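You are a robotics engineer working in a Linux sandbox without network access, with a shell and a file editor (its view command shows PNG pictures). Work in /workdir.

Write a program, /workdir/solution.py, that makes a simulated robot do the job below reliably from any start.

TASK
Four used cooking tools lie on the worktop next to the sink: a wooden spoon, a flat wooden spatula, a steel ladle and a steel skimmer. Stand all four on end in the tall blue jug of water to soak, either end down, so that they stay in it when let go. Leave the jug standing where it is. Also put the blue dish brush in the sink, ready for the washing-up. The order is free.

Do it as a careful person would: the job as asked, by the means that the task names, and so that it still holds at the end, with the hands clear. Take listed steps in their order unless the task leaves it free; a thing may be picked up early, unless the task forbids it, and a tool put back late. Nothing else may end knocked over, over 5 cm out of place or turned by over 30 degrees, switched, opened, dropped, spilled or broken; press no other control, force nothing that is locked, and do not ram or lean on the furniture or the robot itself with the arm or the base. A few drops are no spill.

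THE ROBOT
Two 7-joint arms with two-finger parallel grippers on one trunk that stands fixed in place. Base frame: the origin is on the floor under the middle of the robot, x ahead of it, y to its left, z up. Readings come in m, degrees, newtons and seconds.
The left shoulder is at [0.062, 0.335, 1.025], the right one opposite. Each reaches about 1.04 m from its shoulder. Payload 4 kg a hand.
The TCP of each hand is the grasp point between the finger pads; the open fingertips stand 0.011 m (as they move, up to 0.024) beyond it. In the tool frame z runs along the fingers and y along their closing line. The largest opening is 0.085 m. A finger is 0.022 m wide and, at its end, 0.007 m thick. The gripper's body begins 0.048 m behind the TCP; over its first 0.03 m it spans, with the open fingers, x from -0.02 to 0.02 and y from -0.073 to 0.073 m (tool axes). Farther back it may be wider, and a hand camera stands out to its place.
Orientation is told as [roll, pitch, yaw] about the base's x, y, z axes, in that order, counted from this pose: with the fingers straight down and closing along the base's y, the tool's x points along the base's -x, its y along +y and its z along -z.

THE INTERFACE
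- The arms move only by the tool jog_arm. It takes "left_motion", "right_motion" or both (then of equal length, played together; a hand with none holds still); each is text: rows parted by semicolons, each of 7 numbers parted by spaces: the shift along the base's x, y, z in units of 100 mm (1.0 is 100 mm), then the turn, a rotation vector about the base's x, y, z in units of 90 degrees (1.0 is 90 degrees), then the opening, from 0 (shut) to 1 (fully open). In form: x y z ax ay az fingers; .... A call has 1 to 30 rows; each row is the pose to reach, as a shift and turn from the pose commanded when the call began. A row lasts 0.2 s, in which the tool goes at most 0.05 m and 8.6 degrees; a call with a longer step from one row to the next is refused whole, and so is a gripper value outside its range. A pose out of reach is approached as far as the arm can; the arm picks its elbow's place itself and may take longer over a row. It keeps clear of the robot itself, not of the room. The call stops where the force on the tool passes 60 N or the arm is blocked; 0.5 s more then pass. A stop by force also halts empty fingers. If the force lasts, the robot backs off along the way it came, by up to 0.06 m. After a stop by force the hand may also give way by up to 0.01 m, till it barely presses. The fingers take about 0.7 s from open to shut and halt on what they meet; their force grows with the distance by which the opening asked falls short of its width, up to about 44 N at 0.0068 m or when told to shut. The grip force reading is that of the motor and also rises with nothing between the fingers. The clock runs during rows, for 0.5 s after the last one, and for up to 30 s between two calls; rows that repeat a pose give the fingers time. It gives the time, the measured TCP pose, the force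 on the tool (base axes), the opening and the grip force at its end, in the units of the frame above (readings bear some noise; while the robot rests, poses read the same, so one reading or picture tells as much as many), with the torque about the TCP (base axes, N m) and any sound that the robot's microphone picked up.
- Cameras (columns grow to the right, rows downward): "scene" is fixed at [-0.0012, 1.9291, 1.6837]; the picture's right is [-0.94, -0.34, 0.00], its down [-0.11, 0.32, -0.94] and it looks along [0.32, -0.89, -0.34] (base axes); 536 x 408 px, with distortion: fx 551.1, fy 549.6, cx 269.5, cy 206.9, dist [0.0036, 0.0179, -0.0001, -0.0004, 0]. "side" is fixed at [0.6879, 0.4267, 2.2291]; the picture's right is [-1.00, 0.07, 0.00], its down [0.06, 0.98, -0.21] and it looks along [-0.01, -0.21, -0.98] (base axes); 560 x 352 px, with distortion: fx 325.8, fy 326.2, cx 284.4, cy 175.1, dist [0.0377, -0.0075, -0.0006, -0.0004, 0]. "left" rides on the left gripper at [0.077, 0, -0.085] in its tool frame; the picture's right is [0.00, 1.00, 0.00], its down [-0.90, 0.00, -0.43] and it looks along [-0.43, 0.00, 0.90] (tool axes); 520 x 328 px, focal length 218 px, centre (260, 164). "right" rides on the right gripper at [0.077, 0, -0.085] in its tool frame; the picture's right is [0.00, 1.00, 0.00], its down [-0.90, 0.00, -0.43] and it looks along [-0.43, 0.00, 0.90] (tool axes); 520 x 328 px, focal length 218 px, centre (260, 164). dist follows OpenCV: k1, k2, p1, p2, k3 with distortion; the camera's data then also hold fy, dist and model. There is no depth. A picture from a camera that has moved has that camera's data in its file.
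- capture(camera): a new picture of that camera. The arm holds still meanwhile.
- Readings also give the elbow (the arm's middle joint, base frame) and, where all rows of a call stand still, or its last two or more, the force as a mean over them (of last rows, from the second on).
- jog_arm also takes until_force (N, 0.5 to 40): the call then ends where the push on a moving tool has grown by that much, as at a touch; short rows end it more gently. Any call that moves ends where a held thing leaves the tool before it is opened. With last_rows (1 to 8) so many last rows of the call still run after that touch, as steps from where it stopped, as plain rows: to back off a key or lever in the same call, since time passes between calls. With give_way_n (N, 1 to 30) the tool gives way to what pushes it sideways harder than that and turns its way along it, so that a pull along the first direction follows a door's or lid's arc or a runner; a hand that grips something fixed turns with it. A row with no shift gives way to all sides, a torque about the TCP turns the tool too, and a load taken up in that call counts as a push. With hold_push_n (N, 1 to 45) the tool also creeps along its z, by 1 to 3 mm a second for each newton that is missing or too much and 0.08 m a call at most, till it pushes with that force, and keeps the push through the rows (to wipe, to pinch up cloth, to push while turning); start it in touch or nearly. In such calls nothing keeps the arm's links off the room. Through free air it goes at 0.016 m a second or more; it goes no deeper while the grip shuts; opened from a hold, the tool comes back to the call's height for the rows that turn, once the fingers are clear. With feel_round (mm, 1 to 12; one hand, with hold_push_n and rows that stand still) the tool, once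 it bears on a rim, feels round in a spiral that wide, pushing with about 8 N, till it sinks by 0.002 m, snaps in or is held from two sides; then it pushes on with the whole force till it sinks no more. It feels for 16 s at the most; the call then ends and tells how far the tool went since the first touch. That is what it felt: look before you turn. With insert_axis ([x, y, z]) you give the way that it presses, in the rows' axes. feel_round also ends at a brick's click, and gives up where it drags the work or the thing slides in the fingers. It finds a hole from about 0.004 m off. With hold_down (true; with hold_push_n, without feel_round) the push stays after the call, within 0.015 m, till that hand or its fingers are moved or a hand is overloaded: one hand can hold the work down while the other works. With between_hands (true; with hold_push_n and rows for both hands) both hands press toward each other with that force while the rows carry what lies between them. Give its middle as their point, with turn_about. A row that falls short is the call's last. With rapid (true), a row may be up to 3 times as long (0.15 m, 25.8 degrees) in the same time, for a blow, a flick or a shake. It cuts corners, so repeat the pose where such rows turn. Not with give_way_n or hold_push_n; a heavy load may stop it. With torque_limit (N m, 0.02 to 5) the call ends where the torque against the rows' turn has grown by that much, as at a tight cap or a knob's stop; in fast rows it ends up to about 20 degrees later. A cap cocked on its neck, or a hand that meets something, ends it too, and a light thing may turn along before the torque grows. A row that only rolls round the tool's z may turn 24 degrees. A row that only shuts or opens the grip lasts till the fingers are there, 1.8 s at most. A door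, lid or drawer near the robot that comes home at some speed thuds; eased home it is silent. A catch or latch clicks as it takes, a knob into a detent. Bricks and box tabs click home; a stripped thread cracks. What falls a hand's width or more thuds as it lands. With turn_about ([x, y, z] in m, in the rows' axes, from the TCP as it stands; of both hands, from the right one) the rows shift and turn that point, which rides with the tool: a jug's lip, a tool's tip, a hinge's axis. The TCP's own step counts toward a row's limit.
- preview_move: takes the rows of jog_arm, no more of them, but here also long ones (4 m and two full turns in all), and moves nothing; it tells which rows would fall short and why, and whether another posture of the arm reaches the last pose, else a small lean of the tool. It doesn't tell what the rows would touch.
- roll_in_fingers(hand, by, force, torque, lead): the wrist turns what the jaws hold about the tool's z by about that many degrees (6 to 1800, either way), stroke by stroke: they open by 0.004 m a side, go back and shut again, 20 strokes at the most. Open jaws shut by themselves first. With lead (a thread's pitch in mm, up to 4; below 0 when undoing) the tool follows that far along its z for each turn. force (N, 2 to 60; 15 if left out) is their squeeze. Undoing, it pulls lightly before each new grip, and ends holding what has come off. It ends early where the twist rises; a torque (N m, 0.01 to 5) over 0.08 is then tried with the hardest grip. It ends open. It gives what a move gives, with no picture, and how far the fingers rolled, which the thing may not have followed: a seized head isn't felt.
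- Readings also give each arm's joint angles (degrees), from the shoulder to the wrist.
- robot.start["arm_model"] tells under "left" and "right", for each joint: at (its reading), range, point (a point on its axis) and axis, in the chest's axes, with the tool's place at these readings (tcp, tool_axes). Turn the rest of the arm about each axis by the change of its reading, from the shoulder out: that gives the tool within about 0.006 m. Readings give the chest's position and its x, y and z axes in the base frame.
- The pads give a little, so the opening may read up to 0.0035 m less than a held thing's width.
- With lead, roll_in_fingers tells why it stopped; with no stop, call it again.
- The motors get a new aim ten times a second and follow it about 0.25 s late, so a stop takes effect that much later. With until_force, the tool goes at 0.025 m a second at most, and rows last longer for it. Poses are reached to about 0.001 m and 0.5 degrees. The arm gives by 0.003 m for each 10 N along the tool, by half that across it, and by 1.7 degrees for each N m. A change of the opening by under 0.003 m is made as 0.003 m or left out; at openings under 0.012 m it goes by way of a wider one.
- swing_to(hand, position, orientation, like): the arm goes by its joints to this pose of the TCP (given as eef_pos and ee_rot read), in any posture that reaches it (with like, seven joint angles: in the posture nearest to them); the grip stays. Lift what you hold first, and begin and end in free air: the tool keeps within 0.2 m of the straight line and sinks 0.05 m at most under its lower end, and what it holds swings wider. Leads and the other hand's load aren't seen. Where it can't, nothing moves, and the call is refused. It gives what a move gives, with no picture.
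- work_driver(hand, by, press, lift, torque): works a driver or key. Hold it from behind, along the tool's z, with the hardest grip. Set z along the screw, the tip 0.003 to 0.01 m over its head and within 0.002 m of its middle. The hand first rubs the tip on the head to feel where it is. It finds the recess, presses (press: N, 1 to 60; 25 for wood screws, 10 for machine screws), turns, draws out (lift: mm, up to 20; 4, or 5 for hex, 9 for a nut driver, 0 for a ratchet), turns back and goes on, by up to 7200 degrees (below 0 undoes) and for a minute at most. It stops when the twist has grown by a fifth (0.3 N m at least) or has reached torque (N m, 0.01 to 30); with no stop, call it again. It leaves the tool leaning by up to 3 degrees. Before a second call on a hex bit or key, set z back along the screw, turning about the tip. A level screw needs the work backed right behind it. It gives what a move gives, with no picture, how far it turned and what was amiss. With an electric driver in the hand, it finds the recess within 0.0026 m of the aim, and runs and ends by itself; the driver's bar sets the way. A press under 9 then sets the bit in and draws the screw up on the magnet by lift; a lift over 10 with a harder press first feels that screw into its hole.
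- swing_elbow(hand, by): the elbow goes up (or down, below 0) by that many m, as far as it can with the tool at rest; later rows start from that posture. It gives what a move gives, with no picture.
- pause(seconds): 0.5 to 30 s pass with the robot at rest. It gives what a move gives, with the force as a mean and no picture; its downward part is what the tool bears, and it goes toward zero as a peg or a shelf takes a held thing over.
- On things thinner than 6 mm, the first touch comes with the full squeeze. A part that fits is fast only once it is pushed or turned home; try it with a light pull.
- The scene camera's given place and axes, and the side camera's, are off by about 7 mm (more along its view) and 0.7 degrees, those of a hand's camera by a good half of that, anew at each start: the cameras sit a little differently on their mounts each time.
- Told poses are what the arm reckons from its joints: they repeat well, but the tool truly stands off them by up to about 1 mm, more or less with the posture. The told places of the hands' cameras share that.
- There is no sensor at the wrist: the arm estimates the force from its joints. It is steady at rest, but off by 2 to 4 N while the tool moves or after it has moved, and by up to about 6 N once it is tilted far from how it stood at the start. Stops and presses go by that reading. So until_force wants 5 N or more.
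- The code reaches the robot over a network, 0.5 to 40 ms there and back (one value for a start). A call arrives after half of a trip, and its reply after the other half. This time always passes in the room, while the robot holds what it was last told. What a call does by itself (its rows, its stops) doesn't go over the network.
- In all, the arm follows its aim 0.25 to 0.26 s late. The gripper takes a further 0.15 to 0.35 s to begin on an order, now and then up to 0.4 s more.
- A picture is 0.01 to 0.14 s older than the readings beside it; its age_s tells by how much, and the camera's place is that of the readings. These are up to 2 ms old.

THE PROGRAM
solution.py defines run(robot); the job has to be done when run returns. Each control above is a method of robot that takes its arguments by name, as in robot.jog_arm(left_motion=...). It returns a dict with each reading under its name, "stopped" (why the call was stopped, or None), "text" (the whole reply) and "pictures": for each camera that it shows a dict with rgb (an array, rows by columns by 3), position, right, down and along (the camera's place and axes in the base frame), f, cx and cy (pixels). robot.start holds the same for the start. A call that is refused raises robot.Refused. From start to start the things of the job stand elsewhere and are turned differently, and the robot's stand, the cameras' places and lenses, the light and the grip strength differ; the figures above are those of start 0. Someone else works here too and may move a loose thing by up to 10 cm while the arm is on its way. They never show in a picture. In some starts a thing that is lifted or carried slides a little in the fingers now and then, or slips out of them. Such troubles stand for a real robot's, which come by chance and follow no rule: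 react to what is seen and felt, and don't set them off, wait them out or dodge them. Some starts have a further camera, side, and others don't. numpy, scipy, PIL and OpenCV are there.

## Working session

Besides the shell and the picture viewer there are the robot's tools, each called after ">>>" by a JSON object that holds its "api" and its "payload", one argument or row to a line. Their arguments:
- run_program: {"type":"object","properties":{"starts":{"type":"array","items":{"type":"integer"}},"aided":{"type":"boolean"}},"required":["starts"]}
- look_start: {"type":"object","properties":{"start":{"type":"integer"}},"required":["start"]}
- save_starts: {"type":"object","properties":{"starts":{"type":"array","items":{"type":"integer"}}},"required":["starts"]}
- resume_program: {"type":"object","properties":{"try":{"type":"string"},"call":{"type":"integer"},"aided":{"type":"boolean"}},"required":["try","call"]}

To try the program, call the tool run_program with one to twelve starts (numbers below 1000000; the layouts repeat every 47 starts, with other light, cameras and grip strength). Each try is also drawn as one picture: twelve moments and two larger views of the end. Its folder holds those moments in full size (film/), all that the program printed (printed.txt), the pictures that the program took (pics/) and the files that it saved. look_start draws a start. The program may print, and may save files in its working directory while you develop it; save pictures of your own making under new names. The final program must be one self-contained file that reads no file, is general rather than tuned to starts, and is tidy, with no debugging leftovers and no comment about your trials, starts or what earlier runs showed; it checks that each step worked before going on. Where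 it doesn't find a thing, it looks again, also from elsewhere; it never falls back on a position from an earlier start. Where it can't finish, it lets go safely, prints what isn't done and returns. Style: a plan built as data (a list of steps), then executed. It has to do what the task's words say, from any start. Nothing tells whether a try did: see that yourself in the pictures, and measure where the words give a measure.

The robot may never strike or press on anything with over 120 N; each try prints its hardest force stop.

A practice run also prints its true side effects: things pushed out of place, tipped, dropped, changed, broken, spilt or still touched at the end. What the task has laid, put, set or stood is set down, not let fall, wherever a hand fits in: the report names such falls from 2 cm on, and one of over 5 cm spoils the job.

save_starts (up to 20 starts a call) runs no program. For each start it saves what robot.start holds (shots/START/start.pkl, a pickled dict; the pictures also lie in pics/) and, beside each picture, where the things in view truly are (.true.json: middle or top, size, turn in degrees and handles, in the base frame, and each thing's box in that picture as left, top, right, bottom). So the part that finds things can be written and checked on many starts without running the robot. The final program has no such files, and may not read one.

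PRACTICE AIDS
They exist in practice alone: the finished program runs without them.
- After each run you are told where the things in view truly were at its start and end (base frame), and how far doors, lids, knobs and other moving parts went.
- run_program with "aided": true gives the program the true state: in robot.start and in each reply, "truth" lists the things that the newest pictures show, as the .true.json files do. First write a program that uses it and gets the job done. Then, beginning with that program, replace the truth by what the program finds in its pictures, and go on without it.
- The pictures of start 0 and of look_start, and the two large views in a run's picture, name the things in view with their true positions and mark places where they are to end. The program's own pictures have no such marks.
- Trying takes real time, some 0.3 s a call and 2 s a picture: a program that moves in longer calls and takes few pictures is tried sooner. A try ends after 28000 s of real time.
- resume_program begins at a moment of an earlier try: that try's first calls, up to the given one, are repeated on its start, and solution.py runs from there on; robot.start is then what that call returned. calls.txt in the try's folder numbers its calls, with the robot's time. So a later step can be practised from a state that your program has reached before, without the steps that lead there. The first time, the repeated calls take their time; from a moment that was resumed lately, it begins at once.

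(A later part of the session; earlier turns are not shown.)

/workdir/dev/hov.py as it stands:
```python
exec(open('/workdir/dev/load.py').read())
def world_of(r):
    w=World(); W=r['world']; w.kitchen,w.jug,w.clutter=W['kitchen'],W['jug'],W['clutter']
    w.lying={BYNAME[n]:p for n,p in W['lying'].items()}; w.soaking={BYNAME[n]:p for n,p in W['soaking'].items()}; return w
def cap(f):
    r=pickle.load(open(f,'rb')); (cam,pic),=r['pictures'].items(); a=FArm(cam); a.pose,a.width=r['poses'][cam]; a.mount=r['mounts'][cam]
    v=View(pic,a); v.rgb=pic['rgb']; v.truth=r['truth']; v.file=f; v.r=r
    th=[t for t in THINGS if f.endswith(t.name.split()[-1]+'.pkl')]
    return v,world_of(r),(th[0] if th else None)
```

```bash
cd /workdir && cat src/f_view.py src/g_fit.py
```

```text
# ---------------------------------------------------------------- pictures

def ramp(values, low, high):
    return np.clip((values - low) / (high - low), 0, 1)


class View:
    """A picture from a hand. Its layers are brightness, warmth (both logarithmic) and the likeness to a material."""

    def __init__(self, picture, arm):
        self.arm = arm
        axes = np.transpose([picture["right"], picture["down"], picture["along"]])
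        self.told = frame(picture["position"], Rotation.from_matrix(axes).as_matrix())
        self.focus = picture["f"]
        self.centre = np.array([picture["cx"], picture["cy"]]) - 0.5
        rgb = picture["rgb"].astype(np.float32)
        self.light = np.log(rgb.mean(-1) + 10)
        red, green, blue = np.moveaxis(np.log(rgb + 10), -1, 0)
        self.hidden = self.finger_shadow(arm.width)
        warmth, redness = red - blue, red - green
        grey = ~self.hidden & (np.abs(redness - 0.05) < 0.2) & (np.abs(warmth - 0.1) < 0.4) & (self.light > 4.2)
        self.warmth, self.redness = (tint - (np.median(tint[grey]) if grey.any() else 0) for tint in (warmth, redness))
        self.cache = {}

    @property
    def pose(self):
        return self.told @ self.arm.mount

    def finger_shadow(self, width):
        """The pixels that the hand's own fingers cover."""
        mask = np.zeros(self.light.shape, np.uint8)
        tip, half = fingertip_reach(width), width / 2
        sections = [(0.012, half - 0.002, half + 0.010, tip + 0.003), (0.013, half - 0.002, half + 0.015, tip - 0.036),
                    (0.019, half - 0.008, half + 0.025, tip - 0.048), (0.02, half / 2, 0.05 + half / 2, -0.058),
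                    (0.02, half / 2, 0.05 + half / 2, -0.066), (0.042, -0.01, 0.06, -0.07)]
        for side, pair in itertools.product((1, -1), zip(sections, sections[1:])):
            corners = np.array([[x, side * y, z] for depth, *ys, z in pair for x in (depth, -depth) for y in ys])
            local = (corners - CAMERA_PLACE) @ CAMERA_AXES
            pixels = local[:, :2] / local[:, 2:] * self.focus + self.centre
            cv2.fillConvexPoly(mask, cv2.convexHull(pixels.astype(np.int32)), 1)
        return mask > 0

    def without(self, balls):
        """The view less the pixels that these balls cover."""
        mask = self.hidden.astype(np.uint8)
        for ball, pixel in zip(balls, self.pixels(balls[:, :3])):
            radius = round((ball[3] + 0.002) / self.pixel_size(ball[:3])) + 1
            cv2.circle(mask, tuple(np.rint(pixel).astype(int).tolist()), radius, 1, -1)
        rest = copy.copy(self)
        rest.hidden, rest.cache = mask > 0, {}
        return rest

    def likeness(self, material):
        warmth, redness = (cv2.GaussianBlur(tint, (0, 0), 0.6) for tint in (self.warmth, self.redness))
        if material == "wood":
            return ramp(warmth, 0.1, 0.3) * ramp(redness - 0.5 * warmth, 0.12, 0.04)
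        if material == "blue":
            return ramp(-warmth, 0.15, 0.4)
        if material == "green":
            return ramp(-redness, 0.1, 0.25) * ramp(warmth - redness, 0.0, 0.1)
        return ramp(np.abs(warmth), 0.4, 0.2)

    def layers(self, material, blur):
        if (material, blur) not in self.cache:
            stack = cv2.GaussianBlur(np.dstack([self.light, self.warmth, self.likeness(material)]), (0, 0), 0.5 * blur)
            stack[self.hidden] = np.nan
            self.cache[material, blur] = stack
        return self.cache[material, blur]

    def pixels(self, points):
        local = (points - self.pose[:3, 3]) @ self.pose[:3, :3]
        slopes = local[..., :2] / np.maximum(local[..., 2:], 1e-3)
        return np.clip(slopes * self.focus + self.centre, -99, 9999)

    def rays(self, pixels):
        return np.c_[(pixels - self.centre) / self.focus, np.ones(len(pixels))] @ self.pose[:3, :3].T

    def on_level(self, pixels, height):
        rays = self.rays(pixels)
        return self.pose[:3, 3] + rays * (height - self.pose[2, 3]) / np.minimum(rays[:, 2:], -1e-3)

    def pixel_size(self, point):
        return max((point - self.pose[:3, 3]) @ self.pose[:3, 2], 0.05) / self.focus

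    def sample(self, points, material, blur=1):
        return look_up(self.layers(material, blur), self.pixels(points))


def look_up(layers, pixels):
    """The layers at these pixels; nan outside the picture."""
    places = pixels.astype(np.float32).reshape(len(pixels), -1, 2)
    return cv2.remap(layers, places, None, cv2.INTER_LINEAR, borderValue=(np.nan,) * 3).reshape(*pixels.shape[:-1], 3)


def level_grid(shape, cell):
    """Points of a level grid round the origin; its rows run along x."""
    x, y = np.meshgrid(*((np.arange(n) - (n - 1) / 2) * cell for n in shape), indexing="ij")
    return np.stack([x, y, 0 * x], -1)


def speck_pairs(a, b, spots):
    """Pixels of two views that show the same specks of the worktop, near these spots."""
    cell, reach, pairs = 0.0012, 16, []
    for spot in spots:
        small = a.sample(spot + level_grid((40, 40), cell), "grey")
        large = b.sample(spot + level_grid((40 + 2 * reach, 40 + 2 * reach), cell), "grey")
        if np.isnan(small).any() or np.isnan(large).any() or small[..., 2].min() < 0.5:
            continue
        specks = [np.clip(p[..., 0] - cv2.GaussianBlur(p[..., 0], (0, 0), 4), -0.06, 0.06) for p in (large, small)]
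        match = cv2.matchTemplate(*specks, cv2.TM_CCOEFF_NORMED)
        i, j = np.unravel_index(match.argmax(), match.shape)
        if match[i, j] > 0.4 and 0 < i < 2 * reach and 0 < j < 2 * reach:
            peaks = [k + (p[2] - p[0]) / (4 * p[1] - 2 * p[0] - 2 * p[2] + 1e-9)
                     for k, p in ((i, match[i - 1:i + 2, j]), (j, match[i, j - 1:j + 2]))]
            pairs.append([a.pixels(spot), b.pixels(spot + np.append(np.subtract(peaks, reach) * cell, 0))])
    return np.reshape(pairs, (-1, 2, 2))


def calibrate(arm, matches):
    """Find how the hand's camera sits on its mount, so that its views agree about the worktop."""
    def misfit(error):
        arm.mount = frame(error[:3] * 0.004, Rotation.from_rotvec(error[3:] * 0.007).as_matrix())
        gaps = [(a.on_level(pairs[:, 0], WORKTOP) - b.on_level(pairs[:, 1], WORKTOP)).ravel() / 0.0005
                for a, b, pairs in matches]
        return np.concatenate([error, *gaps])

    misfit(optimize.least_squares(misfit, np.zeros(6), bounds=(-3, 3), loss="cauchy").x)


# ---------------------------------------------------------------- fitting outlines to pictures

CHANCE = 0.2    # the edge strength that bare worktop shows


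def edge_strength(inner, outer):
    """From 0 to 1: how much the mean layers inside and outside of a piece of outline look like a thing's edge."""
    step = np.hypot(inner[..., 0] - outer[..., 0], 0.6 * (inner[..., 1] - outer[..., 1]))
    return inner[..., 2] * step / (step + 0.1)


def edges(view, thing, poses, blur):
    """The edge strength of each piece of a thing's outline, for a stack of its poses; nan where it is out of sight."""
    outline = thing.outline(carry(np.linalg.inv(poses[0]), view.pose[:3, 3]))
    pixels = view.pixels(carry(poses, outline.reshape(-1, 3))).reshape(len(poses), *outline.shape[:2], 2)
    along = pixels[:, :, -1:] - pixels[:, :, :1]
    outward = along[..., ::-1] * [-blur, blur] / (np.linalg.norm(along, axis=-1, keepdims=True) + 1e-6)
    layers = view.layers(thing.material, blur)
    return edge_strength(*(look_up(layers, pixels + side * outward).mean(2) for side in (-1, 1)))


def support(views, thing, poses, blur=1):
    """How well the views bear out each of the poses: 0 by chance, up to about 0.6."""
    return sum(np.nan_to_num(edges(view, thing, poses, blur) - CHANCE).mean(1) for view in views) / len(views)


def nudges(pose, pivot, steps):
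    """The pose, shifted along and turned about its own axes through a pivot; one for each row of steps."""
    moves = np.tile(np.eye(4), (len(steps), 1, 1))
    moves[:, :3, :3] = Rotation.from_rotvec(steps[:, 3:], degrees=True).as_matrix()
    moves[:, :3, 3] = steps[:, :3] + pivot - moves[:, :3, :3] @ pivot
    return pose @ moves


def fit(views, thing, poses_at, spread, blurs=(2, 2, 1, 1, 1, 1), count=400):
    """The best supported pose among poses_at(rows of numbers), searched in ever smaller spreads, and its support."""
    random = np.random.default_rng(0)
    best = np.zeros((1, len(spread)))
    for k, blur in enumerate(blurs):
        parents = best[random.integers(len(best), size=count)]
        rows = np.vstack([best, parents + random.normal(size=parents.shape) * spread / 2 ** k])
        values = support(views, thing, poses_at(rows), blur)
        best = rows[np.argsort(-values)[:10]]
    return poses_at(best[:1])[0], values.max()


def fit_level(views, thing, pose, shift, degrees, **options):
    """Fit a thing that may shift and turn on the level."""
    pivot = thing.outline(UP).mean((0, 1))
    return fit(views, thing, lambda steps: nudges(pose, pivot, steps), np.array([*shift, 0, 0, 0, degrees]), **options)


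def sweep(views, thing, area, shape, cell, yaws, blur=1, free=None):
    """Likely poses of a level thing anywhere on a grid round the frame area, the best first."""
    outline = thing.outline(UP)
    middles, runs = outline.mean(1), outline[:, -1] - outline[:, 0]
    grid = carry(area, level_grid(shape, cell) + middles[:, 2].mean() * UP)
    flats = [view.sample(grid, thing.material, blur) for view in views]
    margin = int(np.linalg.norm(middles, axis=1).max() / cell) + 2
    maps = []
    for direction in np.arange(0.0, 360.0, 15.0):
        kernels = np.zeros((2, 11, 11), np.float32)
        for kernel, side in zip(kernels, (90, -90)):
            for x, y, _ in np.linspace(-4, 4, 17)[:, None] * heading(direction) + heading(direction + side):
                kernel += np.outer(*(np.maximum(0, 1 - np.abs(np.arange(-5, 6) - v)) for v in (x, y))) / 17
        strength = sum(np.nan_to_num(edge_strength(*(cv2.filter2D(flat, -1, kernel) for kernel in kernels)) - CHANCE)
                       for flat in flats)
        maps.append(np.pad(strength if free is None else strength * free(grid), margin))
    found = []
    for yaw in yaws:
        offsets = np.rint(middles @ turn(UP, yaw).T / cell).astype(int) + margin
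        kinds = np.rint((bearing(runs.T) + yaw) / 15).astype(int) % 24
        total = sum(maps[k][i:i + shape[0], j:j + shape[1]] for k, (i, j, _) in zip(kinds, offsets))
        place = level_grid(shape, cell)[np.unravel_index(total.argmax(), shape)]
        found.append((total.max(), area @ frame(place, turn(UP, yaw))))
    poses = []
    for _, pose in sorted(found, key=lambda item: -item[0]):
        if all(np.abs(carry(pose, middles) - carry(other, middles)).max() > 15 * cell for other in poses):
            poses.append(pose)
    return poses


# ---------------------------------------------------------------- finding the things

PLAIN = {"wood": 0.33, "blue": 0.33, "grey": 0.24}    # the clearness from which a thing counts as seen


def clearness(views, thing, pose, share=0.5, part=0.5, blur=1):
    """The edge strength of the weaker part of an outline, in the best of the views that take in this share of it."""
    strengths = [edges(view, thing, pose[None], blur)[0] for view in views]
    seen = [np.sort(s[np.isfinite(s)]) for s in strengths if np.isfinite(s).mean() >= share]
    return max([s[:int(np.ceil(part * len(s)))].mean() for s in seen], default=0.0)


def best_fit(views, thing, guesses, shift, degrees, **options):
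    fits = [fit_level(views, thing, guess, shift, degrees, **options) for guess in guesses]
    return max(fits, key=lambda result: result[1])[0]


def find_kitchen(views):
    """The frame of the sink and its worktop, or None."""
    guesses = sweep(views, KITCHEN, frame([0.7, 0, 0]), (250, 360), 0.008, np.arange(-75, 76, 1.5), blur=3)
    top = level_grid((8, 9), 0.07).reshape(-1, 3) + [0.02, -0.63, WORKTOP]
    guesses = [guess for guess in guesses if np.linalg.inv(guess)[0, 3] < FRONT_EDGE - 0.2
               and likeness_at(views, "grey", carry(guess, top)[None])[0] > 0.25 / len(views)]
    if not guesses:
        return None
    pose = best_fit(views, KITCHEN, guesses[:4], (0.015, 0.015), 1.5, blurs=(4, 3, 2, 2, 1, 1))
    strengths = np.nan_to_num([edges(view, KITCHEN, pose[None], 2)[0] for view in views]).max(0)
    return pose if (strengths > 0.35).mean() > 0.6 else None


def find_lying(views, thing, world, search=True):
    """The pose of a thing near where it last lay or, with a search, anywhere on the worktop; or None."""
    views = [view.without(world.cover(thing)) for view in views]
    guesses = [levelled(thing, world.lying[thing])] if thing in world.lying else []
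    if search:
        area = world.kitchen @ frame([0, -0.63, WORKTOP + thing.rest])
        margin = 0.008 if thing.material == "grey" else -0.06
        guesses += sweep(views, thing, area, (380, 440), 0.002, np.arange(0, 360, 3),
                         free=lambda grid: world.over_worktop(grid, margin))[:5]
    pose = best_fit(views, thing, guesses, (0.012, 0.004), 1.5)
    if clearness(views, thing, pose) > PLAIN[thing.material]:
        return pose
    return find_capsized(views, pose) if thing is BRUSH else None


def find_capsized(views, line):
    """The pose of a brush that lies on its side or back, either way round, about along this line; or None."""
    ends = line, line @ frame(BRUSH.length * EX, turn(UP, 180))
    fits = [(*fit_level(views, shape, end, (0.025, 0.008), 3, blurs=(4, 3, 2, 2, 1, 1)), shape)
            for end in ends for shape in (Capsized(CAPSIZED), Capsized(-CAPSIZED))]
    pose, _, shape = max(fits, key=lambda result: result[1])
    return pose @ BRUSH.heel(shape.heel) if clearness(views, shape, pose, blur=2) > PLAIN[shape.material] else None


def still_lies(view, thing, world, station):
    """Whether a view from close over a thing shows this station of its handle where it is expected."""
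    views, heel = [view.without(world.cover(thing))], heeling(world.lying[thing])
    shape, expected = Capsized(heel) if heel else thing, world.lying[thing] @ BRUSH.heel(-heel)
    pose, _ = fit_level(views, shape, expected, (0.012, 0.004), 1.5, blurs=(3, 3, 2, 2, 2))
    shift = np.linalg.norm(carry(pose - expected, thing.spine(station)))
    return shift < 0.008 and clearness(views, shape, pose, 0.15, blur=3) > 0.27


def lies_in_sink(views, thing, world):
    """Whether the views show a thing on the floor of the sink."""
    area = world.kitchen @ frame([0, 0, SINK_FLOOR + thing.rest])
    guesses = sweep(views, thing, area, (180, 230), 0.002, np.arange(0, 360, 3))[:5]
    pose = best_fit(views, thing, guesses, (0.012, 0.004), 1.5)
    return clearness(views, thing, pose, 0.4, 1.0, 2) > PLAIN[thing.material]


def likeness_at(views, material, points):
    """The mean likeness to a material of each row of points, less one half; what is out of sight counts as 0."""
    return sum(np.nan_to_num(view.sample(points, material)[..., 2] - 0.5).mean(-1) for view in views) / len(views)


def find_jug(views, world, known):
    """The jug's frame, or None. If it has hardly moved, the views only refine the known one."""
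    if not views:
        return None
    spots = carry(world.kitchen, level_grid((66, 76), 0.01).reshape(-1, 3) + [0.02, -0.63, WORKTOP])
    body = np.vstack([arc(z * UP, 0.035, 0.035, 0, 351)[::5] for z in (0.02, 0.07, 0.12, 0.18)])
    bluest = frame(spots[likeness_at(views, "blue", spots[:, None] + body).argmax()])
    guesses = [bluest] if known is None else [bluest, known]
    pose = best_fit(views, JUG, guesses, (0.015, 0.015), 0, blurs=(5, 4, 3, 2, 2, 1, 1))
    if clearness(views, JUG, pose, 0.6, 1.0, 2) < 0.38:
        return None
    if known is not None and np.linalg.norm((pose - known)[:3, 3]) < 0.02:
        return shifted(known, 0.3 * (pose - known)[:3, 3])
    turned = nudges(pose, 0 * UP, np.outer(np.arange(0, 360, 4), np.eye(6)[5]))
    handles = carry(turned, pieces(JUG.HANDLE, 0.03).reshape(-1, 3))
    votes = np.zeros(len(turned))
    for view in views:
        sight = unit((handles - view.pose[:3, 3])[..., :2])
        offset = (pose[:3, 3] - view.pose[:3, 3])[:2]
        beside = np.abs(sight @ [-offset[1], offset[0]]) > JUG_OUTER + 0.008
        votes += (np.nan_to_num(view.sample(handles, "blue", 3)[..., 2] - 0.25) * beside).sum(1)
    return turned[votes.argmax()]


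def jug_is_below(view, world):
    """Whether the blue that shows past the fingers is where the jug is expected."""
    rings = np.vstack([arc(z * UP, JUG_OUTER + 0.015, JUG_OUTER + 0.015, 0, 351) for z in (0, JUG_RIM)])
    expected = np.zeros(view.light.shape, np.uint8)
    cv2.fillConvexPoly(expected, cv2.convexHull(view.pixels(carry(world.jug, rings)).astype(np.int32)), 1)
    blue = expected[(view.likeness("blue") > 0.9) & (view.light > 3.3)]
    return blue.sum() > 250 and blue.mean() > 0.6


def find_sponge(views, world):
    """Balls that fill the sponge, which has a green top."""
    spots = carry(world.kitchen, level_grid((44, 50), 0.015).reshape(-1, 3) + [0.02, -0.63, WORKTOP + 0.032])
    green = spots[likeness_at(views, "green", spots[:, None]) > 0.2 / len(views)]
    return np.c_[green - 0.012 * UP, np.full(len(green), 0.02)]


@dataclass(frozen=True)
class Head:
    """The part of a tool that shows above the fingers, or above the jug."""
    tool: Utensil

    @property
    def material(self):
        return self.tool.material

    def outline(self, eye):
        outline = self.tool.outline(eye)
        return outline[outline[:, 0, 0] > 0.2]


def find_hold(view, grasp):
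    """The held tool in the hand's frame, after any sliding or turning between the fingers; None if it is unclear."""
    tool, grip, held = grasp.thing, grasp.thing.spine(grasp.way[0]), grasp.arm.pose @ grasp.hold
    pose, _ = fit([view], Head(tool), lambda steps: nudges(held, grip, steps), np.array([0.01, 0.001, 0, 0, 3.0, 0]),
                  blurs=(6, 5, 4, 3, 2, 2), count=900)
    if clearness([view], Head(tool), pose, 0.3, 1.0, 2) < 0.35:
        return None
    change = np.linalg.inv(held) @ pose
    pitch, doubt = -np.degrees(np.arcsin(change[2, 0])), min(3 + 600 * tool.rest, 9)
    step = [(carry(change, grip) - grip)[0], 0, 0, 0, pitch - np.clip(pitch, -doubt, doubt), 0]
    return nudges(grasp.hold, grip, np.array([step]))[0]


def leaning(jug, angles):
    """Poses of a tool in the jug, for rows of: where it rests on the rim, how far askew its foot is, its twist."""
    toward, askew, twist = np.transpose(angles)
    feet = jug[:3, 3] + JUG_FLOOR * UP - (JUG_INNER - 0.007) * heading(toward + askew)
    x = unit(jug[:3, 3] + JUG_RIM * UP + (JUG_INNER - 0.004) * heading(toward) - feet)
    y = unit(np.cross(heading(twist), x))
    poses = np.tile(np.eye(4), (len(x), 1, 1))
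    poses[:, :3] = np.stack([x, y, np.cross(x, y), feet], -1)
    return poses


def find_soaking(views, tool, world, pose, hiding):
    """The pose of a tool that stands in the jug near this pose, leaving out what the hiding tools cover; or None."""
    heads = world.balls_of({other: world.soaking[other] for other in hiding}, tool)
    views = [view.without(heads[heads[:, 2] > WORKTOP + JUG_RIM]) for view in views]
    angles = np.array([bearing(pose[:3, 0]), 0, bearing(pose[:3, 2])])
    pose, _ = fit(views, Head(tool),
                  lambda steps: nudges(leaning(world.jug, angles + steps[:, :3]), tool.neck * EX, steps[:, 3:]),
                  np.array([35, 30, 35, 0.005, 0.003, 0.003, 0, 0, 0]), blurs=(4, 3, 2, 2, 1, 1), count=1500)
    return pose if clearness(views, Head(tool), pose, 0.35, 0.75, 2) > PLAIN[tool.material] + 0.1 else None
```

```bash
cd /workdir && cat src/h_job.py
```

```text
# ---------------------------------------------------------------- doing the job

THINGS = (BRUSH, SPATULA, SPOON, LADLE, SKIMMER)
ATTEMPTS = 12
TOUCH = 6.0      # the push, in newtons, that counts as a touch
EMPTY = 0.004    # fingers that shut farther than this hold nothing
# Views that cover the worktop, in the kitchen's frame: x and y of the spot, yaw and tilt of the hand, distance.
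SCAN = ((-0.1, -0.42, 60, 15, 0.32), (0, -0.6, 0, 15, 0.38), (-0.12, -0.8, -60, 15, 0.32), (0.14, -0.66, 0, 45, 0.42))
SCAN_TWISTS = (0, 35, -35)


class Eyes:
    """Takes pictures with the hands' cameras and keeps the world up to date with them."""

    def __init__(self, robot, world, arms):
        self.robot, self.world = robot, world
        self.album = {arm: [] for arm in arms}
        self.matches = {arm: [] for arm in arms}

    def picture(self, arm):
        return View(self.robot.capture(camera=arm.side)["pictures"][arm.side], arm)

    def learn(self, view):
        """Use the first views of the worktop to calibrate their camera."""
        album, matches = self.album[view.arm], self.matches[view.arm]
        if len(album) < 9:
            spots = carry(self.world.kitchen, level_grid((11, 13), 0.05).reshape(-1, 3) + [0, -0.65, WORKTOP])
            matches += [(earlier, view, speck_pairs(earlier, view, spots)) for earlier in album]
            album.append(view)
            calibrate(view.arm, matches)

    def update_jug(self, views, afresh=False):
        pose = find_jug(views, self.world, None if afresh else self.world.jug)
        if pose is not None:
            shift = 0 if self.world.jug is None else (pose - self.world.jug)[:3, 3]
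            self.world.soaking = {tool: shifted(place, shift) for tool, place in self.world.soaking.items()}
            self.world.jug = pose
        return pose is not None

    def update_lying(self, views, thing, **options):
        pose = find_lying(views, thing, self.world, **options)
        if pose is not None:
            self.world.lying[thing] = pose
        return pose is not None

    def update_neighbours(self, views, but):
        """Follow the other things that lie in full view."""
        for thing, pose in list(self.world.lying.items()):
            if thing != but and clearness(views, thing, pose, 0.8) > 0:
                if not self.update_lying(views, thing, search=False):
                    self.update_lying(views, thing)

    def update_soaking(self, views, tool):
        """Tells whether this tool shows in the jug, and follows the others there."""
        world = self.world
        alike = [other for other in world.soaking if other.material == tool.material]
        all_round = leaning(world.jug, np.outer(range(0, 360, 90), [1, 0, 1]))
        guesses = [world.soaking[tool]] if tool in world.soaking else all_round
        poses = [pose for guess in guesses if (pose := find_soaking(views, tool, world, guess, alike)) is not None]
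        if poses:
            world.soaking[tool] = poses[0]
        for other, guess in world.soaking.items():
            pose = None if other is tool else find_soaking(views, other, world, guess, world.soaking)
            world.soaking[other] = guess if pose is None else pose
        return bool(poses)

    def update_hold(self, view, grasp):
        hold = find_hold(view, grasp)
        if hold is not None:
            grasp.hold = hold


class Job:
    """The steps of the plan. Each raises Trouble where it cannot show that it has worked."""

    def __init__(self, robot):
        self.robot = robot
        self.arms = [Arm(robot, side) for side in ("left", "right")]
        self.world = World()
        self.planner = Planner(self.world, self.arms)
        self.eyes = Eyes(robot, self.world, self.arms)
        self.busy = None      # the arm that is out over the worktop
        self.grasp = None     # what it holds
        self.trail = []       # the poses by which it has carried that
        self.lifts = dict.fromkeys(THINGS, 0)
        self.doubted = []     # places that a last look has not borne out

    # -- moving

    def load(self, arm):
        holds = self.grasp is not None and self.grasp.arm is arm
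        return carry_balls(self.grasp.hold, self.grasp.thing.balls) if holds else NOTHING

    def check(self, arm, stopped=None):
        if len(self.load(arm)) and arm.width < EMPTY:
            raise Trouble("the %s slipped out of the fingers" % self.grasp.thing.name)
        if stopped:
            raise Trouble("the %s arm was stopped" % arm.side)

    def glide(self, arm, poses, **options):
        stopped = arm.glide(poses, **options)
        self.check(arm, stopped or np.linalg.norm((arm.pose - poses[-1])[:3, 3]) > 0.01)

    def feel(self, arm, poses, step):
        """Go through the poses until the hand meets something; tells whether it did."""
        stopped = arm.glide(poses, step=step, until_force=TOUCH)
        self.check(arm)
        return stopped is not None

    def lower(self, arm, poses, slack):
        """Go down through the poses, twice going on after a stop; tells whether the last is reached within a slack."""
        for _ in range(3):
            self.feel(arm, [pose for pose in poses[:-1] if pose[2, 3] < arm.pose[2, 3]] + [poses[-1]], 0.005)
            if arm.pose[2, 3] < poses[-1][2, 3] + slack:
                return True
        return False

    def follow(self, arm, route, goal):
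        """Swing along a route to the goal pose; False if the arm has taken another posture on the way."""
        stops = [stop for a, b in zip([arm.joints, *route], route) for stop in arm.stages(a, b)]
        for joints, pose in zip(stops, [*arm.forward(np.array(stops))[1][:-1], goal]):
            try:
                stopped = arm.swing(pose, joints)
            except self.robot.Refused:
                _, way = arm.forward(np.linspace(arm.joints, joints, 6)[1:-1])
                stopped = arm.glide([*way, pose], step=0.02, step_degrees=4.0)
            self.check(arm, stopped)
            if np.abs(arm.joints - joints).max() > 25 and pose is not goal:
                return False
        return np.linalg.norm((arm.pose - goal)[:3, 3]) < 0.01

    def travel(self, arm, poses):
        """Go to the first of the poses, in a posture that suits the others."""
        for _ in range(4):
            postures = self.planner.postures(arm, poses)
            route = None if postures is None else self.planner.route(arm, postures[0], self.load(arm))
            if route is None:
                break
            if self.follow(arm, route, poses[0]):
                return
        raise Trouble("the %s arm finds no clear way" % arm.side)

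    def convey(self, arm, poses):
        """Carry through the poses in one gentle move, or else by swings from one to the next."""
        if arm.can_glide(poses):
            self.check(arm, arm.glide(poses, step=0.02, step_degrees=5.0))
        else:
            for k in range(len(poses) - 1):
                self.travel(arm, poses[k:])
        if np.linalg.norm((arm.pose - poses[-1])[:3]) > 0.05:
            self.travel(arm, poses[-1:])

    def outlook(self, arm, outward):
        """A pose high in front of the shoulder, turned outward by so many degrees, that overlooks the room."""
        yaw = outward * np.sign(arm.shoulder[1])
        return frame(arm.shoulder * [1, 1, 0] + 0.38 * heading(yaw) + 1.33 * UP, facing(yaw, 62))

    def engage(self, arm):
        """Let one arm work, or none, with the other out of its way."""
        if self.busy not in (None, arm):
            self.travel(self.busy, [self.outlook(self.busy, 30)])
        self.busy = arm

    def withdraw(self, arm):
        """Draw the empty hand out into free air."""
        poses = [lifted(arm, arm.pose, 0.06), back_off(arm.pose, 0.06), back_off(arm.pose, 0.1)]
        if self.planner.hand_gap([arm.pose], arm.width) < 0.03:
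            gaps = [self.planner.hand_gap(between(arm.pose, pose, 0.03, 90), arm.width) for pose in poses]
            arm.glide([poses[np.argmax(gaps)]], step=0.012)

    # -- looking

    def look_at(self, arm, target, distance, axes):
        """A list with one view of the target; empty where the arm cannot get one."""
        self.engage(arm)
        if arm.opening < 0.085:
            self.withdraw(arm)
            arm.set_fingers(0.085)
        pose = self.planner.vantage(arm, target, distance, axes)
        try:
            if pose is None:
                return []
            self.travel(arm, [pose])
        except Trouble:
            return []
        return [self.eyes.picture(arm)]

    def scan(self, twist=0):
        """Views that cover the worktop."""
        arm = self.planner.nearest_arm(self.world.spot(0.1, -0.68) if self.world.jug is None else self.world.jug[:3, 3])
        ahead = bearing(self.world.kitchen[:3, 0]) + twist
        views = [view for x, y, yaw, tilt, distance in SCAN
                 for view in self.look_at(arm, self.world.spot(x, y), distance, facing(ahead + yaw, tilt))]
        if not views:
            raise Trouble("the worktop cannot be looked over")
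        for view in views:
            self.eyes.learn(view)
        return views

    def look_into_jug(self, aside=0):
        jug = self.world.jug[:3, 3]
        arm = self.planner.nearest_arm(jug)
        return self.look_at(arm, jug + 0.21 * UP, 0.3, facing(bearing(jug - arm.shoulder) + aside, 78))

    def look_into_sink(self, aside):
        sink = self.world.spot(-0.02, 0, SINK_FLOOR)
        arm = self.planner.nearest_arm(sink)
        return self.look_at(arm, sink, 0.42, facing(bearing(sink - arm.shoulder) + aside, 40))

    def survey(self):
        """Find the sink, the worktop, the jug and all that lies about."""
        world, views = self.world, []
        for turns in ((-5, 30), (-35, 60)):
            for arm, outward in itertools.product(self.arms, turns):
                self.travel(arm, [self.outlook(arm, outward)])
                views.append(self.eyes.picture(arm))
            world.kitchen = find_kitchen(views)
            if world.kitchen is not None and self.eyes.update_jug(views):
                break
        if world.kitchen is None:
            raise Trouble("the sink is not to be seen")
        for view in views:
            self.eyes.learn(view)
        for twist in SCAN_TWISTS:
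            near = self.scan(twist)
            views += near
            world.kitchen = fit_level(views, KITCHEN, world.kitchen, (0.006, 0.006), 0.5)[0]
            if self.eyes.update_jug(views, afresh=True):
                break
        if world.jug is None:
            raise Trouble("the jug is not to be seen")
        world.clutter = find_sponge(views, world)
        for thing in THINGS:
            self.eyes.update_lying(near, thing)

    def search(self, thing):
        """Look everywhere for a thing that is not where it was expected; tells whether it is at its goal."""
        world = self.world
        world.lying.pop(thing, None)
        for twist in SCAN_TWISTS:
            views = self.scan(twist)
            self.eyes.update_jug(views)
            self.eyes.update_neighbours(views, thing)
            if self.eyes.update_lying(views, thing):
                return False
            if thing in world.soaking:
                return True
        if self.shows_at_goal(thing):
            return True
        raise NoWay("the %s is not to be seen" % thing.name)

    def shows_at_goal(self, thing):
        """Look, from several sides if need be, whether the brush lies in the sink or a tool stands in the jug."""
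        look = self.look_into_sink if thing is BRUSH else self.look_into_jug
        for views in filter(None, map(look, (0, 30, -30))):
            if lies_in_sink(views, thing, self.world) if thing is BRUSH else self.eyes.update_soaking(views, thing):
                return True
        return False

    def look_closely(self, grasp):
        """Tells whether the thing lies in plain view at or near the place of the grasp."""
        thing = grasp.thing
        middle = carry(self.world.lying[thing], thing.spine(0.58 * thing.length))
        views = self.look_at(grasp.arm, middle, 0.25, grasp.pose[:3, :3])
        if not views:
            return False
        self.eyes.learn(views[0])
        found = self.eyes.update_lying(views, thing)
        self.eyes.update_neighbours(views, thing)
        return found

    def confirm(self, arm, pose, test, *arguments):
        """Test a last view before the fingers shut or open. A place that has been found anew is not doubted twice."""
        place = pose[:3, 3]
        if any(np.linalg.norm(place - other) < 0.008 for other in self.doubted):
            return True
        if test(self.eyes.picture(arm), *arguments):
            return True
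        self.doubted.append(place)
        return False

    # -- picking up and putting down

    def take(self, grasp):
        arm, thing, world = grasp.arm, grasp.thing, self.world
        approach = [lifted(arm, grasp.pose, height) for height in (LIFT + 0.005, 0.025, 0.004)]
        arm.set_fingers(grasp.opening)
        self.travel(arm, [*approach, *grasp.onward])
        if not self.confirm(arm, grasp.pose, still_lies, thing, world, grasp.way[0]):
            raise Trouble("the %s is not where it was" % thing.name)
        if not self.lower(arm, approach[1:], 0.006):
            raise Trouble("something is in the way of the fingers")
        if grasp.floor_gap < 0.003:
            self.feel(arm, [shifted(grasp.pose, -0.008 * UP)], 0.0012)
        else:
            self.feel(arm, [grasp.pose], 0.002)
        arm.set_fingers(0.0)
        if not 0.55 < arm.width / thing.handle_width < 1.3:
            arm.set_fingers(grasp.opening)
            raise Trouble("the fingers missed the %s" % thing.name)
        grasp.hold = np.linalg.inv(arm.pose) @ grasp.pose @ grasp.hold
        grasp.hold[1, 3] -= carry(grasp.hold, thing.spine(grasp.way[0]))[1]
        grasp.pose = arm.pose
        self.grasp, self.trail = grasp, []
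        self.lifts[thing] += 1
        del world.lying[thing]
        self.glide(arm, [lifted(arm, arm.pose, 0.025), lifted(arm, arm.pose, LIFT)], step=0.01)

    def let_go(self, opening):
        arm, self.grasp = self.grasp.arm, None
        arm.set_fingers(opening)

    def set_down(self, poses):
        """Lower what is held through the poses until it rests, let go and go back up."""
        grasp, arm = self.grasp, self.grasp.arm
        self.travel(arm, poses)
        if not self.lower(arm, [*poses[1:-1], shifted(poses[-1], 0.012 * UP)], 0.018):
            self.glide(arm, [poses[0]], step=0.012)
            raise Trouble("something is in the way of the %s" % grasp.thing.name)
        self.feel(arm, [shifted(poses[-1], -0.032 * UP)], 0.0015)
        self.glide(arm, [shifted(arm.pose, 0.0015 * UP)])
        place = arm.pose @ grasp.hold
        self.let_go(min(grasp.opening, 0.05))
        self.glide(arm, poses[-2::-1], step=0.012)
        return place

    def lay(self, pose):
        """Lay what is held on the worktop, at this TCP pose."""
        thing, arm = self.grasp.thing, self.grasp.arm
        place = self.set_down([lifted(arm, pose, LIFT), lifted(arm, pose, 0.025), pose])
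        self.world.lying[thing] = levelled(thing, place)

    def put_in_sink(self):
        poses = self.planner.sink_placement(self.grasp.arm, self.grasp.hold)
        if poses is None:
            raise Trouble("there is no room in the sink")
        self.set_down(poses)

    def stand_in_jug(self):
        grasp, arm, tool = self.grasp, self.grasp.arm, self.grasp.thing
        self.trail = [arm.pose, *grasp.onward]
        self.convey(arm, grasp.onward)
        view = self.eyes.picture(arm)
        self.eyes.update_hold(view, grasp)
        self.eyes.update_jug([view.without(carry_balls(arm.pose, self.load(arm)))])
        blocked = []
        for _ in range(4):
            poses = self.planner.insertion(arm, tool, grasp.hold, blocked)
            if poses is None:
                break
            places = poses @ grasp.hold
            if self.insert(places):
                return
            blocked.append(bearing(places[-1, :3, 0]))
        raise Trouble("the %s does not go into the jug" % tool.name)

    def insert(self, places):
        """Take the held tool through these places into the jug and let go; False if it is back out for lack of room."""
        grasp, arm = self.grasp, self.grasp.arm
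        poses = places @ np.linalg.inv(grasp.hold)
        way = self.planner.way_up(arm, poses[0], self.load(arm))
        if way is not None:
            self.convey(arm, way)
        if way is None or not arm.can_glide(poses):
            self.travel(arm, poses)
        self.eyes.update_hold(self.eyes.picture(arm), grasp)
        near, entry, inside, bottom, leant = places @ np.linalg.inv(grasp.hold)
        self.glide(arm, [near, entry], step=0.012)
        if not self.lower(arm, [inside, shifted(bottom, 0.012 * UP)], 0.013):
            self.glide(arm, [inside, entry, near] if arm.pose[2, 3] < inside[2, 3] else [entry, near], step=0.008)
            return False
        if not self.confirm(arm, self.world.jug, jug_is_below, self.world):
            self.glide(arm, [inside, entry, near], step=0.008)
            raise Trouble("the jug is not where it was")
        self.feel(arm, [shifted(bottom, -0.012 * UP)], 0.0012)
        height = arm.pose[2, 3] - bottom[2, 3]
        self.world.soaking[grasp.thing] = places[-1]
        self.feel(arm, [shifted(pose, (height + 0.002) * UP) for pose in (bottom, leant)], 0.004)
        self.let_go(0.032)
        self.glide(arm, [back_off(arm.pose, 0.05), back_off(arm.pose, 0.11)], step=0.01)
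        return True

    def recover(self):
        """After trouble: lay down what is still held, and get the hand clear."""
        arm = self.busy
        if self.grasp is not None and arm.width > EMPTY:
            try:
                if self.trail and arm.pose[2, 0] > 0.5:
                    self.travel(arm, self.trail[::-1])
                    self.convey(arm, self.trail[-2::-1])
                self.lay(self.grasp.pose)
            except (Trouble, self.robot.Refused):
                if self.grasp is not None and arm.width > EMPTY:
                    arm.glide([shifted(arm.pose, -0.4 * UP)], step=0.005, until_force=TOUCH)
        if self.grasp is not None:
            self.let_go(0.04)
        if arm is not None:
            self.withdraw(arm)

    # -- the steps

    def advance(self, thing):
        """One move that takes a thing to its goal or to a handier place; tells whether it is seen at its goal."""
        world = self.world
        lost = thing not in world.lying
        if lost and self.search(thing):
            return True
        if not self.lifts[thing] and world.is_pinned(thing):
            raise NoWay("another tool lies on the %s" % thing.name)
        if thing is not BRUSH and not any(self.eyes.update_jug(look()) for look in (self.look_into_jug, self.scan)):
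            raise Trouble("the jug is not to be seen")
        grasp, _ = self.planner.next_move(thing, False)
        if not self.look_closely(grasp) and (thing in world.soaking or not lost):
            del world.lying[thing]
            return thing in world.soaking
        world.soaking.pop(thing, None)
        grasp, spot = self.planner.next_move(thing, self.lifts[thing] < 6)
        self.engage(grasp.arm)
        self.take(grasp)
        if spot is not None:
            self.lay(spot @ np.linalg.inv(grasp.hold))
            return False
        if thing is BRUSH:
            self.put_in_sink()
        else:
            self.stand_in_jug()
        return self.shows_at_goal(thing)

    def bring(self, thing):
        """Take a thing to its goal, trying anew after a miss or a slip."""
        if self.world.jug is None:
            raise Trouble("the worktop has not been made out")
        last = Trouble("the %s is not seen at its goal" % thing.name)
        for _ in range(ATTEMPTS):
            try:
                if self.advance(thing):
                    return
            except NoWay:
                raise
            except (Trouble, self.robot.Refused) as trouble:
                last = trouble
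                self.recover()
        raise Trouble(str(last))

    def rest(self):
        self.recover()
        self.engage(None)


PLAN = [
    ("look over the worktop", Job.survey, ()),
    ("put the dish brush in the sink", Job.bring, (BRUSH,)),
    ("stand the wooden spatula in the jug", Job.bring, (SPATULA,)),
    ("stand the ladle in the jug", Job.bring, (LADLE,)),
    ("stand the skimmer in the jug", Job.bring, (SKIMMER,)),
    ("stand the wooden spoon in the jug", Job.bring, (SPOON,)),
    ("take the hands clear", Job.rest, ()),
]


def run(robot):
    """Work through the plan. A step for which there is no way yet waits until a later one has made room."""
    job, waiting, undone = Job(robot), list(PLAN), {}
    while PLAN[-1] in waiting:
        for step in waiting:
            words, action, arguments = step
            try:
                action(job, *arguments)
                undone.pop(words, None)
            except (Trouble, robot.Refused) as trouble:
                undone[words] = trouble
                if isinstance(trouble, NoWay):
                    continue
            waiting.remove(step)
            break
    for words, trouble in undone.items():
        print("Not done: %s (%s)." % (words, trouble))
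```

```bash
cd /workdir && cat dev/wrap.py dev/caps.py dev/caps2.py; ls runs | tail -30
```

```text
# ======== development wrapper: logging only ========
import pickle, time, sys, traceback
np.set_printoptions(precision=3,suppress=True,linewidth=200)
BYNAME = {t.name: t for t in THINGS}
def true_pose(t):
    n=t['name']
    if n=='sink bowl inside': return frame([*t['top'][:2],0],turn(UP,t['yaw']+90))
    if n=='enamel jug': return frame([*t['centre'][:2],t['foot_top_z'][0]],turn(UP,t['yaw']))@frame([-0.025,0,0])
    if n=='dish brush': return frame([*t['centre'][:2],t['centre'][2]-0.02],turn(UP,t['yaw']))@frame([-0.125,0,0])
    th=BYNAME[n]
    return frame(t['centre'],turn(UP,t['yaw']+90)@turn(EY,-(t['tilt']-90)))@frame([-th.length/2,0,0])
class Spy:
    def __init__(s,r):
        s.r=r; s.start=r.start; s.Refused=r.Refused; s.T={t['name']:t for t in r.start.get('truth',[])}; s.n=0; s.calls=0; s.t=0; s.job=None; s.lines=open('log.txt','w'); s.raw=open('raw.txt','w')
    def __getattr__(s,name):
        f=getattr(s.r,name)
        def call(**k):
            s.calls+=1
            try: rep=f(**k)
            except s.r.Refused as e:
                log('   REFUSED',name,str(e)[:150],k.get('like') and np.round(k['like']),s.job.busy and s.job.busy.joints); raise
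            s.t=rep.get('t',s.t); s.last=rep
            sd=k.get('hand') or k.get('camera') or ('left' if 'left_motion' in k else 'right')
            if name in('jog_arm','swing_to'): print(s.calls,name[:5],sd[0],'n%d'%(k.get(sd+'_motion','').count(';')+1),k.get('until_force',''),rep[sd+'_eef_pos'],'F',rep[sd+'_wrist_force'],'w',rep[sd+'_gripper_width'],rep[sd+'_grasp_force'],np.round(rep[sd+'_joint angles']).astype(int),'|',rep['text'].split('\n')[0][:330],file=s.raw,flush=True)
            if rep.get('stopped') and 'until_force' not in k: log('   stop',name,rep['stopped'][:90])
            if name=='capture':
                s.n+=1; old=dict(s.T); s.T.update({t['name']:t for t in rep.get('truth') or []}); j=s.job
                for n,t in s.T.items():
                    th=BYNAME.get(n)
                    if n in old and 'centre' in t and not(j.grasp and j.grasp.thing is th) and th not in j.world.soaking and np.linalg.norm(np.subtract(t['centre'],old[n]['centre']))>0.004 and (th is None or th in j.world.lying):
                        log('   (truth: %s'%n,old[n]['centre'],'->',t['centre'],t.get('yaw'),t.get('tilt'),')')
                fr=[f.name for f in traceback.extract_stack() if f.name in TAGS]; tag=TAGS[fr[-1]] if fr else 'pic'
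                if s.thing is not None: tag+='_'+s.thing.name.split()[-1]
                w=j.world
                pickle.dump(dict(pictures=rep['pictures'],truth=s.T,tag=tag,poses={a.side:(a.pose,a.width) for a in j.arms},joints={a.side:a.joints for a in j.arms},mounts={a.side:a.mount for a in j.arms},
                    world=dict(kitchen=w.kitchen,jug=w.jug,clutter=w.clutter,lying={t.name:p for t,p in w.lying.items()},soaking={t.name:p for t,p in w.soaking.items()}),hold=j.grasp and j.grasp.hold),open('cap_%03d_%s.pkl'%(s.n,tag),'wb'))
            return rep
        return call
TAGS=dict(survey='far',scan='near',look_into_jug='check',look_into_sink='sink',look_closely='look',confirm='hover',stand_in_jug='stand',insert='via')
def log(*a): print('%4d %5.0f p%-3d'%(SPY.calls,SPY.t,SPY.n),*a,file=SPY.lines,flush=True)
def spy(owner,name,after=None,before=None):
    f=getattr(owner,name) if owner is not None else globals()[name]
    def g(*a,**k):
        if before: before(*a,**k)
        t0=time.process_time()
        try: r=f(*a,**k)
        except Trouble as e:
            if name in('advance','survey','rest','lay'): log('TROUBLE in',name,e)
            raise
        if after:
            try: after(r,time.process_time()-t0,*a,**k)
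            except Exception: log('logerr',name,traceback.format_exc()[-300:])
        return r
    if owner is None: globals()[name]=g
    else: setattr(owner,name,g)
def off(pose,th,mid=None):
    if pose is None: return 'None'
    if th.name not in SPY.T: return carry(pose,th.length/2*EX)
    t=SPY.T[th.name]; c=np.array([th.length/2,0,0.02 if th is BRUSH else 0])
    return '%s yaw%.0f tilt%d'%(np.round(1000*pose[:3,:3].T@(t['centre']-carry(pose,c))),(t['yaw']+(0 if th is BRUSH else 90)-bearing(pose[:3,0])+90)%180-90,t['tilt'])
def short(th): return th.name.split()[-1]
def a_lying(r,dt,views,thing,world,search=True):
    if thing is SPY.thing or SPY.thing is None or search: log('  lying',short(thing),'search' if search else '',off(r,thing),'' if r is None else 'c%.2f'%clearness([v.without(world.cover(thing)) for v in views],thing,r),'%.1fs'%dt)
spy(None,'find_lying',a_lying)
spy(None,'still_lies',lambda r,dt,v,t,w,s: log('  still',r,off(w.lying[t],t)))
def perr(P,n,pt=np.zeros(3)):
    if P is None or n not in SPY.T: return P if P is None else P[:2,3]
    d=np.linalg.inv(true_pose(SPY.T[n]))@P; return np.round(np.r_[(carry(d,pt)-pt)[:2]*1000,bearing(d[:3,0])],1)
spy(None,'find_kitchen',lambda r,dt,v: log('  kitchen',perr(r,'sink bowl inside',np.array([0,-0.6,0])),'%.1fs'%dt))
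spy(None,'find_jug',lambda r,dt,v,w,k: log('  jug',perr(r,'enamel jug'),'' if r is None else 'c%.2f'%clearness(v,JUG,r,0.6,1.0,2)))
spy(None,'lies_in_sink',lambda r,dt,v,t,w: log('  in sink',r))
spy(None,'jug_is_below',lambda r,dt,v,w: log('  below',r))
spy(None,'find_soaking',lambda r,dt,v,t,w,p,h: log('  soaking',short(t),off(r,t),'' if r is None else 'az%.0f'%bearing(r[:3,0])))
spy(None,'find_hold',lambda r,dt,v,g: log('  hold',off(g.arm.pose@g.hold,g.thing),'->',off(None if r is None else g.arm.pose@r,g.thing)))
spy(Planner,'next_move',lambda r,dt,s,th,rt: log('  move',short(th),r[0].arm.side,np.round(r[0].way,2),'' if r[1] is None else 'relay to %s heel %.0f->%.0f'%(s.world.local(r[1][:3,3]),heeling(s.world.lying[th]),np.degrees(np.arctan2(r[1][2,1],r[1][2,2]))),'%.1fs'%dt))
def a_ins(r,dt,s,arm,tool,hold,blocked=(),quick=False):
    if not quick: log('  insertion',None if r is None else 'az%.0f lean%.0f risk%.1f'%(bearing((r[-1]@hold)[:3,0]),np.degrees(np.arccos((r[-1]@hold)[2,0])),s.insertion_risk(tool,hold,r)),'%.1fs'%dt)
spy(Planner,'insertion',a_ins)
spy(Planner,'route',lambda r,dt,s,arm,goal,load: (r is None or len(r)>1) and log('  route',r and len(r),arm.joints.round(),goal.round(),len(load)>0,'%.1fs'%dt))
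spy(Planner,'way_up',lambda r,dt,*a: r is None and log('  no way up'))
spy(Job,'feel',lambda r,dt,s,arm,poses,step: r and log('  felt',np.round(1000*(arm.pose-poses[-1])[:3,3]),SPY.last[arm.side+'_wrist_force']))
spy(Job,'take',lambda r,dt,s,g: log('  taken w',g.arm.width,SPY.last[g.arm.side+'_grasp_force']))
spy(Job,'insert',lambda r,dt,s,p: log('  inserted',r,s.busy.joints.round()))
spy(Job,'advance',lambda r,dt,s,th: log('advance',short(th),r),lambda s,th: setattr(SPY,'thing',th))
spy(Job,'search',None,lambda s,th: log('SEARCH',short(th)))
spy(Job,'lay')
spy(Arm,'can_glide',lambda r,dt,s,p: r or log('  cannot glide',SPY.last['text'][:200],s.joints.round()))
_init=Job.__init__
def init(s,robot): _init(s,robot); robot.job=s
Job.__init__=init
_run=run
def run(robot):
    global SPY
    SPY=Spy(robot); SPY.thing=None; t0=time.process_time()
    _run(SPY)
    log('END cpu %.0fs'%(time.process_time()-t0))
    L=open('log.txt').read().splitlines(); print('calls',SPY.calls,'pics',SPY.n,'t',SPY.t,'troubles:',dict(__import__('collections').Counter(l.split('TROUBLE in ')[1].replace('advance ','').replace('the ','').replace('wooden ','')[:34] for l in L if 'TROUBLE' in l)))
exec(open('/workdir/dev/hov.py').read())
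def true_brush(t):
    c=np.array(t['centre']); h=np.array(t['handles'][0]); x=heading(float(t['yaw'])); y=np.cross(UP,x)
    return c,x,np.sign((h-c)@y)*t['tilt']
ims=[]; import os; DEBUG=int(os.environ.get('D',0)); WF=float(os.environ.get('WF',0.75))
for f in sorted(sum([glob.glob(p) for p in sys.argv[1:]],[])):
    v,w,th=cap(f); t=v.truth['dish brush']
    if t['tilt']<60: continue
    if 'hover' in f and last is not None:
        w.lying[BRUSH]=last; print(f[5:],still_lies(v,BRUSH,w,0.16)); continue
    last=P=find_lying([v],BRUSH,w)
    c,x,roll=true_brush(t)
    if P is None: print(f,'None',t['tilt']); continue
    print(f[5:],'true roll',roll,'est',round(heeling(P)),'dyaw %.0f'%wrap(bearing(P[:3,0])-t['yaw']),'off',np.round(1000*levelled(BRUSH,P)[:3,:3].T@(c-carry(P,np.array([0.125,0,0.02])))))
    h=heeling(P); im=draw(v,Capsized(h) if h else BRUSH,P@BRUSH.heel(-h),sc=2); u,q=(2*v.pixels(c)).astype(int); ims.append(np.pad(im,((200,200),(200,200),(0,0)))[max(q,0):q+400,max(u,0):u+400])
grid(ims[::max(1,len(ims)//8)][:8],4,sc=0.9)
exec(open('/workdir/dev/hov.py').read())
from multiprocessing import Pool
def true_brush(t):
    c=np.array(t['centre']); h=np.array(t['handles'][0]); x=heading(float(t['yaw'])); y=np.cross(UP,x)
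    return c,x,(np.sign((h-c)@y) or 1)*t['tilt']
def one(a):
    global TH
    f,TH=a
    v,w,th=cap(f); t=v.truth.get('dish brush')
    if t is None or t['centre'][2]>0.93 or t['centre'][2]<0.9 or w.kitchen is None: return None
    c,x,roll=true_brush(t); u=v.pixels(c)
    if not(60<u[0]<460 and 40<u[1]<280): return None
    views=[v.without(w.cover(BRUSH))]
    area = w.kitchen @ frame([0, -0.63, WORKTOP])
    g=sweep(views, BRUSH, area, (380, 440), 0.002, np.arange(0, 360, 3), free=lambda grid: w.over_worktop(grid, -0.06))[:5]
    line,s0=max([fit_level(views,BRUSH,p,(0.012,0.004),1.5) for p in g],key=lambda r:r[1])
    ends = line, line @ frame(BRUSH.length * EX, turn(UP, 180))
    fits = [(*fit_level(views, Capsized(h), end, (0.025, 0.008), 3, blurs=(4, 3, 2, 2, 1, 1)), h) for end in ends for h in (138,102,-102,-138)]
    fits.sort(key=lambda r:-r[1]); P,s1,h=fits[0]
    off=np.round(1000*P[:3,:3].T@(c-carry(P@BRUSH.heel(h),np.array([0.125,0,0.02]))))
    return dict(f=f,roll=roll,s0=s0,c0=clearness(views,BRUSH,line),s1=s1,h=h,s2=fits[1][1],h2=fits[1][2],c1=clearness(views,Capsized(h),P),c2=clearness(views,Capsized(h),P,blur=2),dyaw=wrap(bearing(P[:3,0])-t['yaw']),off=off)
if __name__=='__main__':
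    fs=sorted(glob.glob('runs/03[1-5]_*/cap_*look*')+glob.glob('runs/03[1-5]_*/cap_*pic*')+glob.glob('runs/02[347]_*/cap_*look_brush*')+glob.glob('runs/03[2-5]_*/cap_006*')+glob.glob('runs/027_*/cap_006*'))
    for th in map(float,sys.argv[1:]):
        R=[r for r in Pool().map(one,[(f,th) for f in fs]) if r]; pickle.dump(R,open('/tmp/R.pkl','wb'))
        for name,lo,hi in (('up',-1,20),('side',80,115),('back',125,160)):
            Q=[r for r in R if lo<abs(r['roll'])<hi]; q=lambda fn:np.percentile([fn(r) for r in Q],[0,10,50,90,100]).round(2)
            print(th,name,len(Q),'s1-s0',q(lambda r:r['s1']-r['s0']),'s1',q(lambda r:r['s1']),'c0',q(lambda r:r['c0']),'c1',q(lambda r:r['c1']),'c2',q(lambda r:r['c2']))
            if lo>0:
                for r in Q:
                    if abs(r['h']-r['roll'])>20 or abs(r['dyaw'])>8 or abs(r['off'][0])>12: print('    ',r['f'][5:],r['roll'],r['h'],'dyaw%.0f'%r['dyaw'],r['off'],'%.2f %.2f'%(r['s1'],r['s2']),r['h2'])
024_start73
024_start98
025_start0
026_start0
027_start100
027_start105
027_start107
027_start111
027_start116
027_start120
027_start123
027_start47
027_start96
027_start99
028_start13
028_start9
029_start13
029_start9
030_start11
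030_start9
031_start11
031_start13
031_start2
031_start29
031_start6
031_start9
032_start47
033_start9
034_start11
035_start9
```

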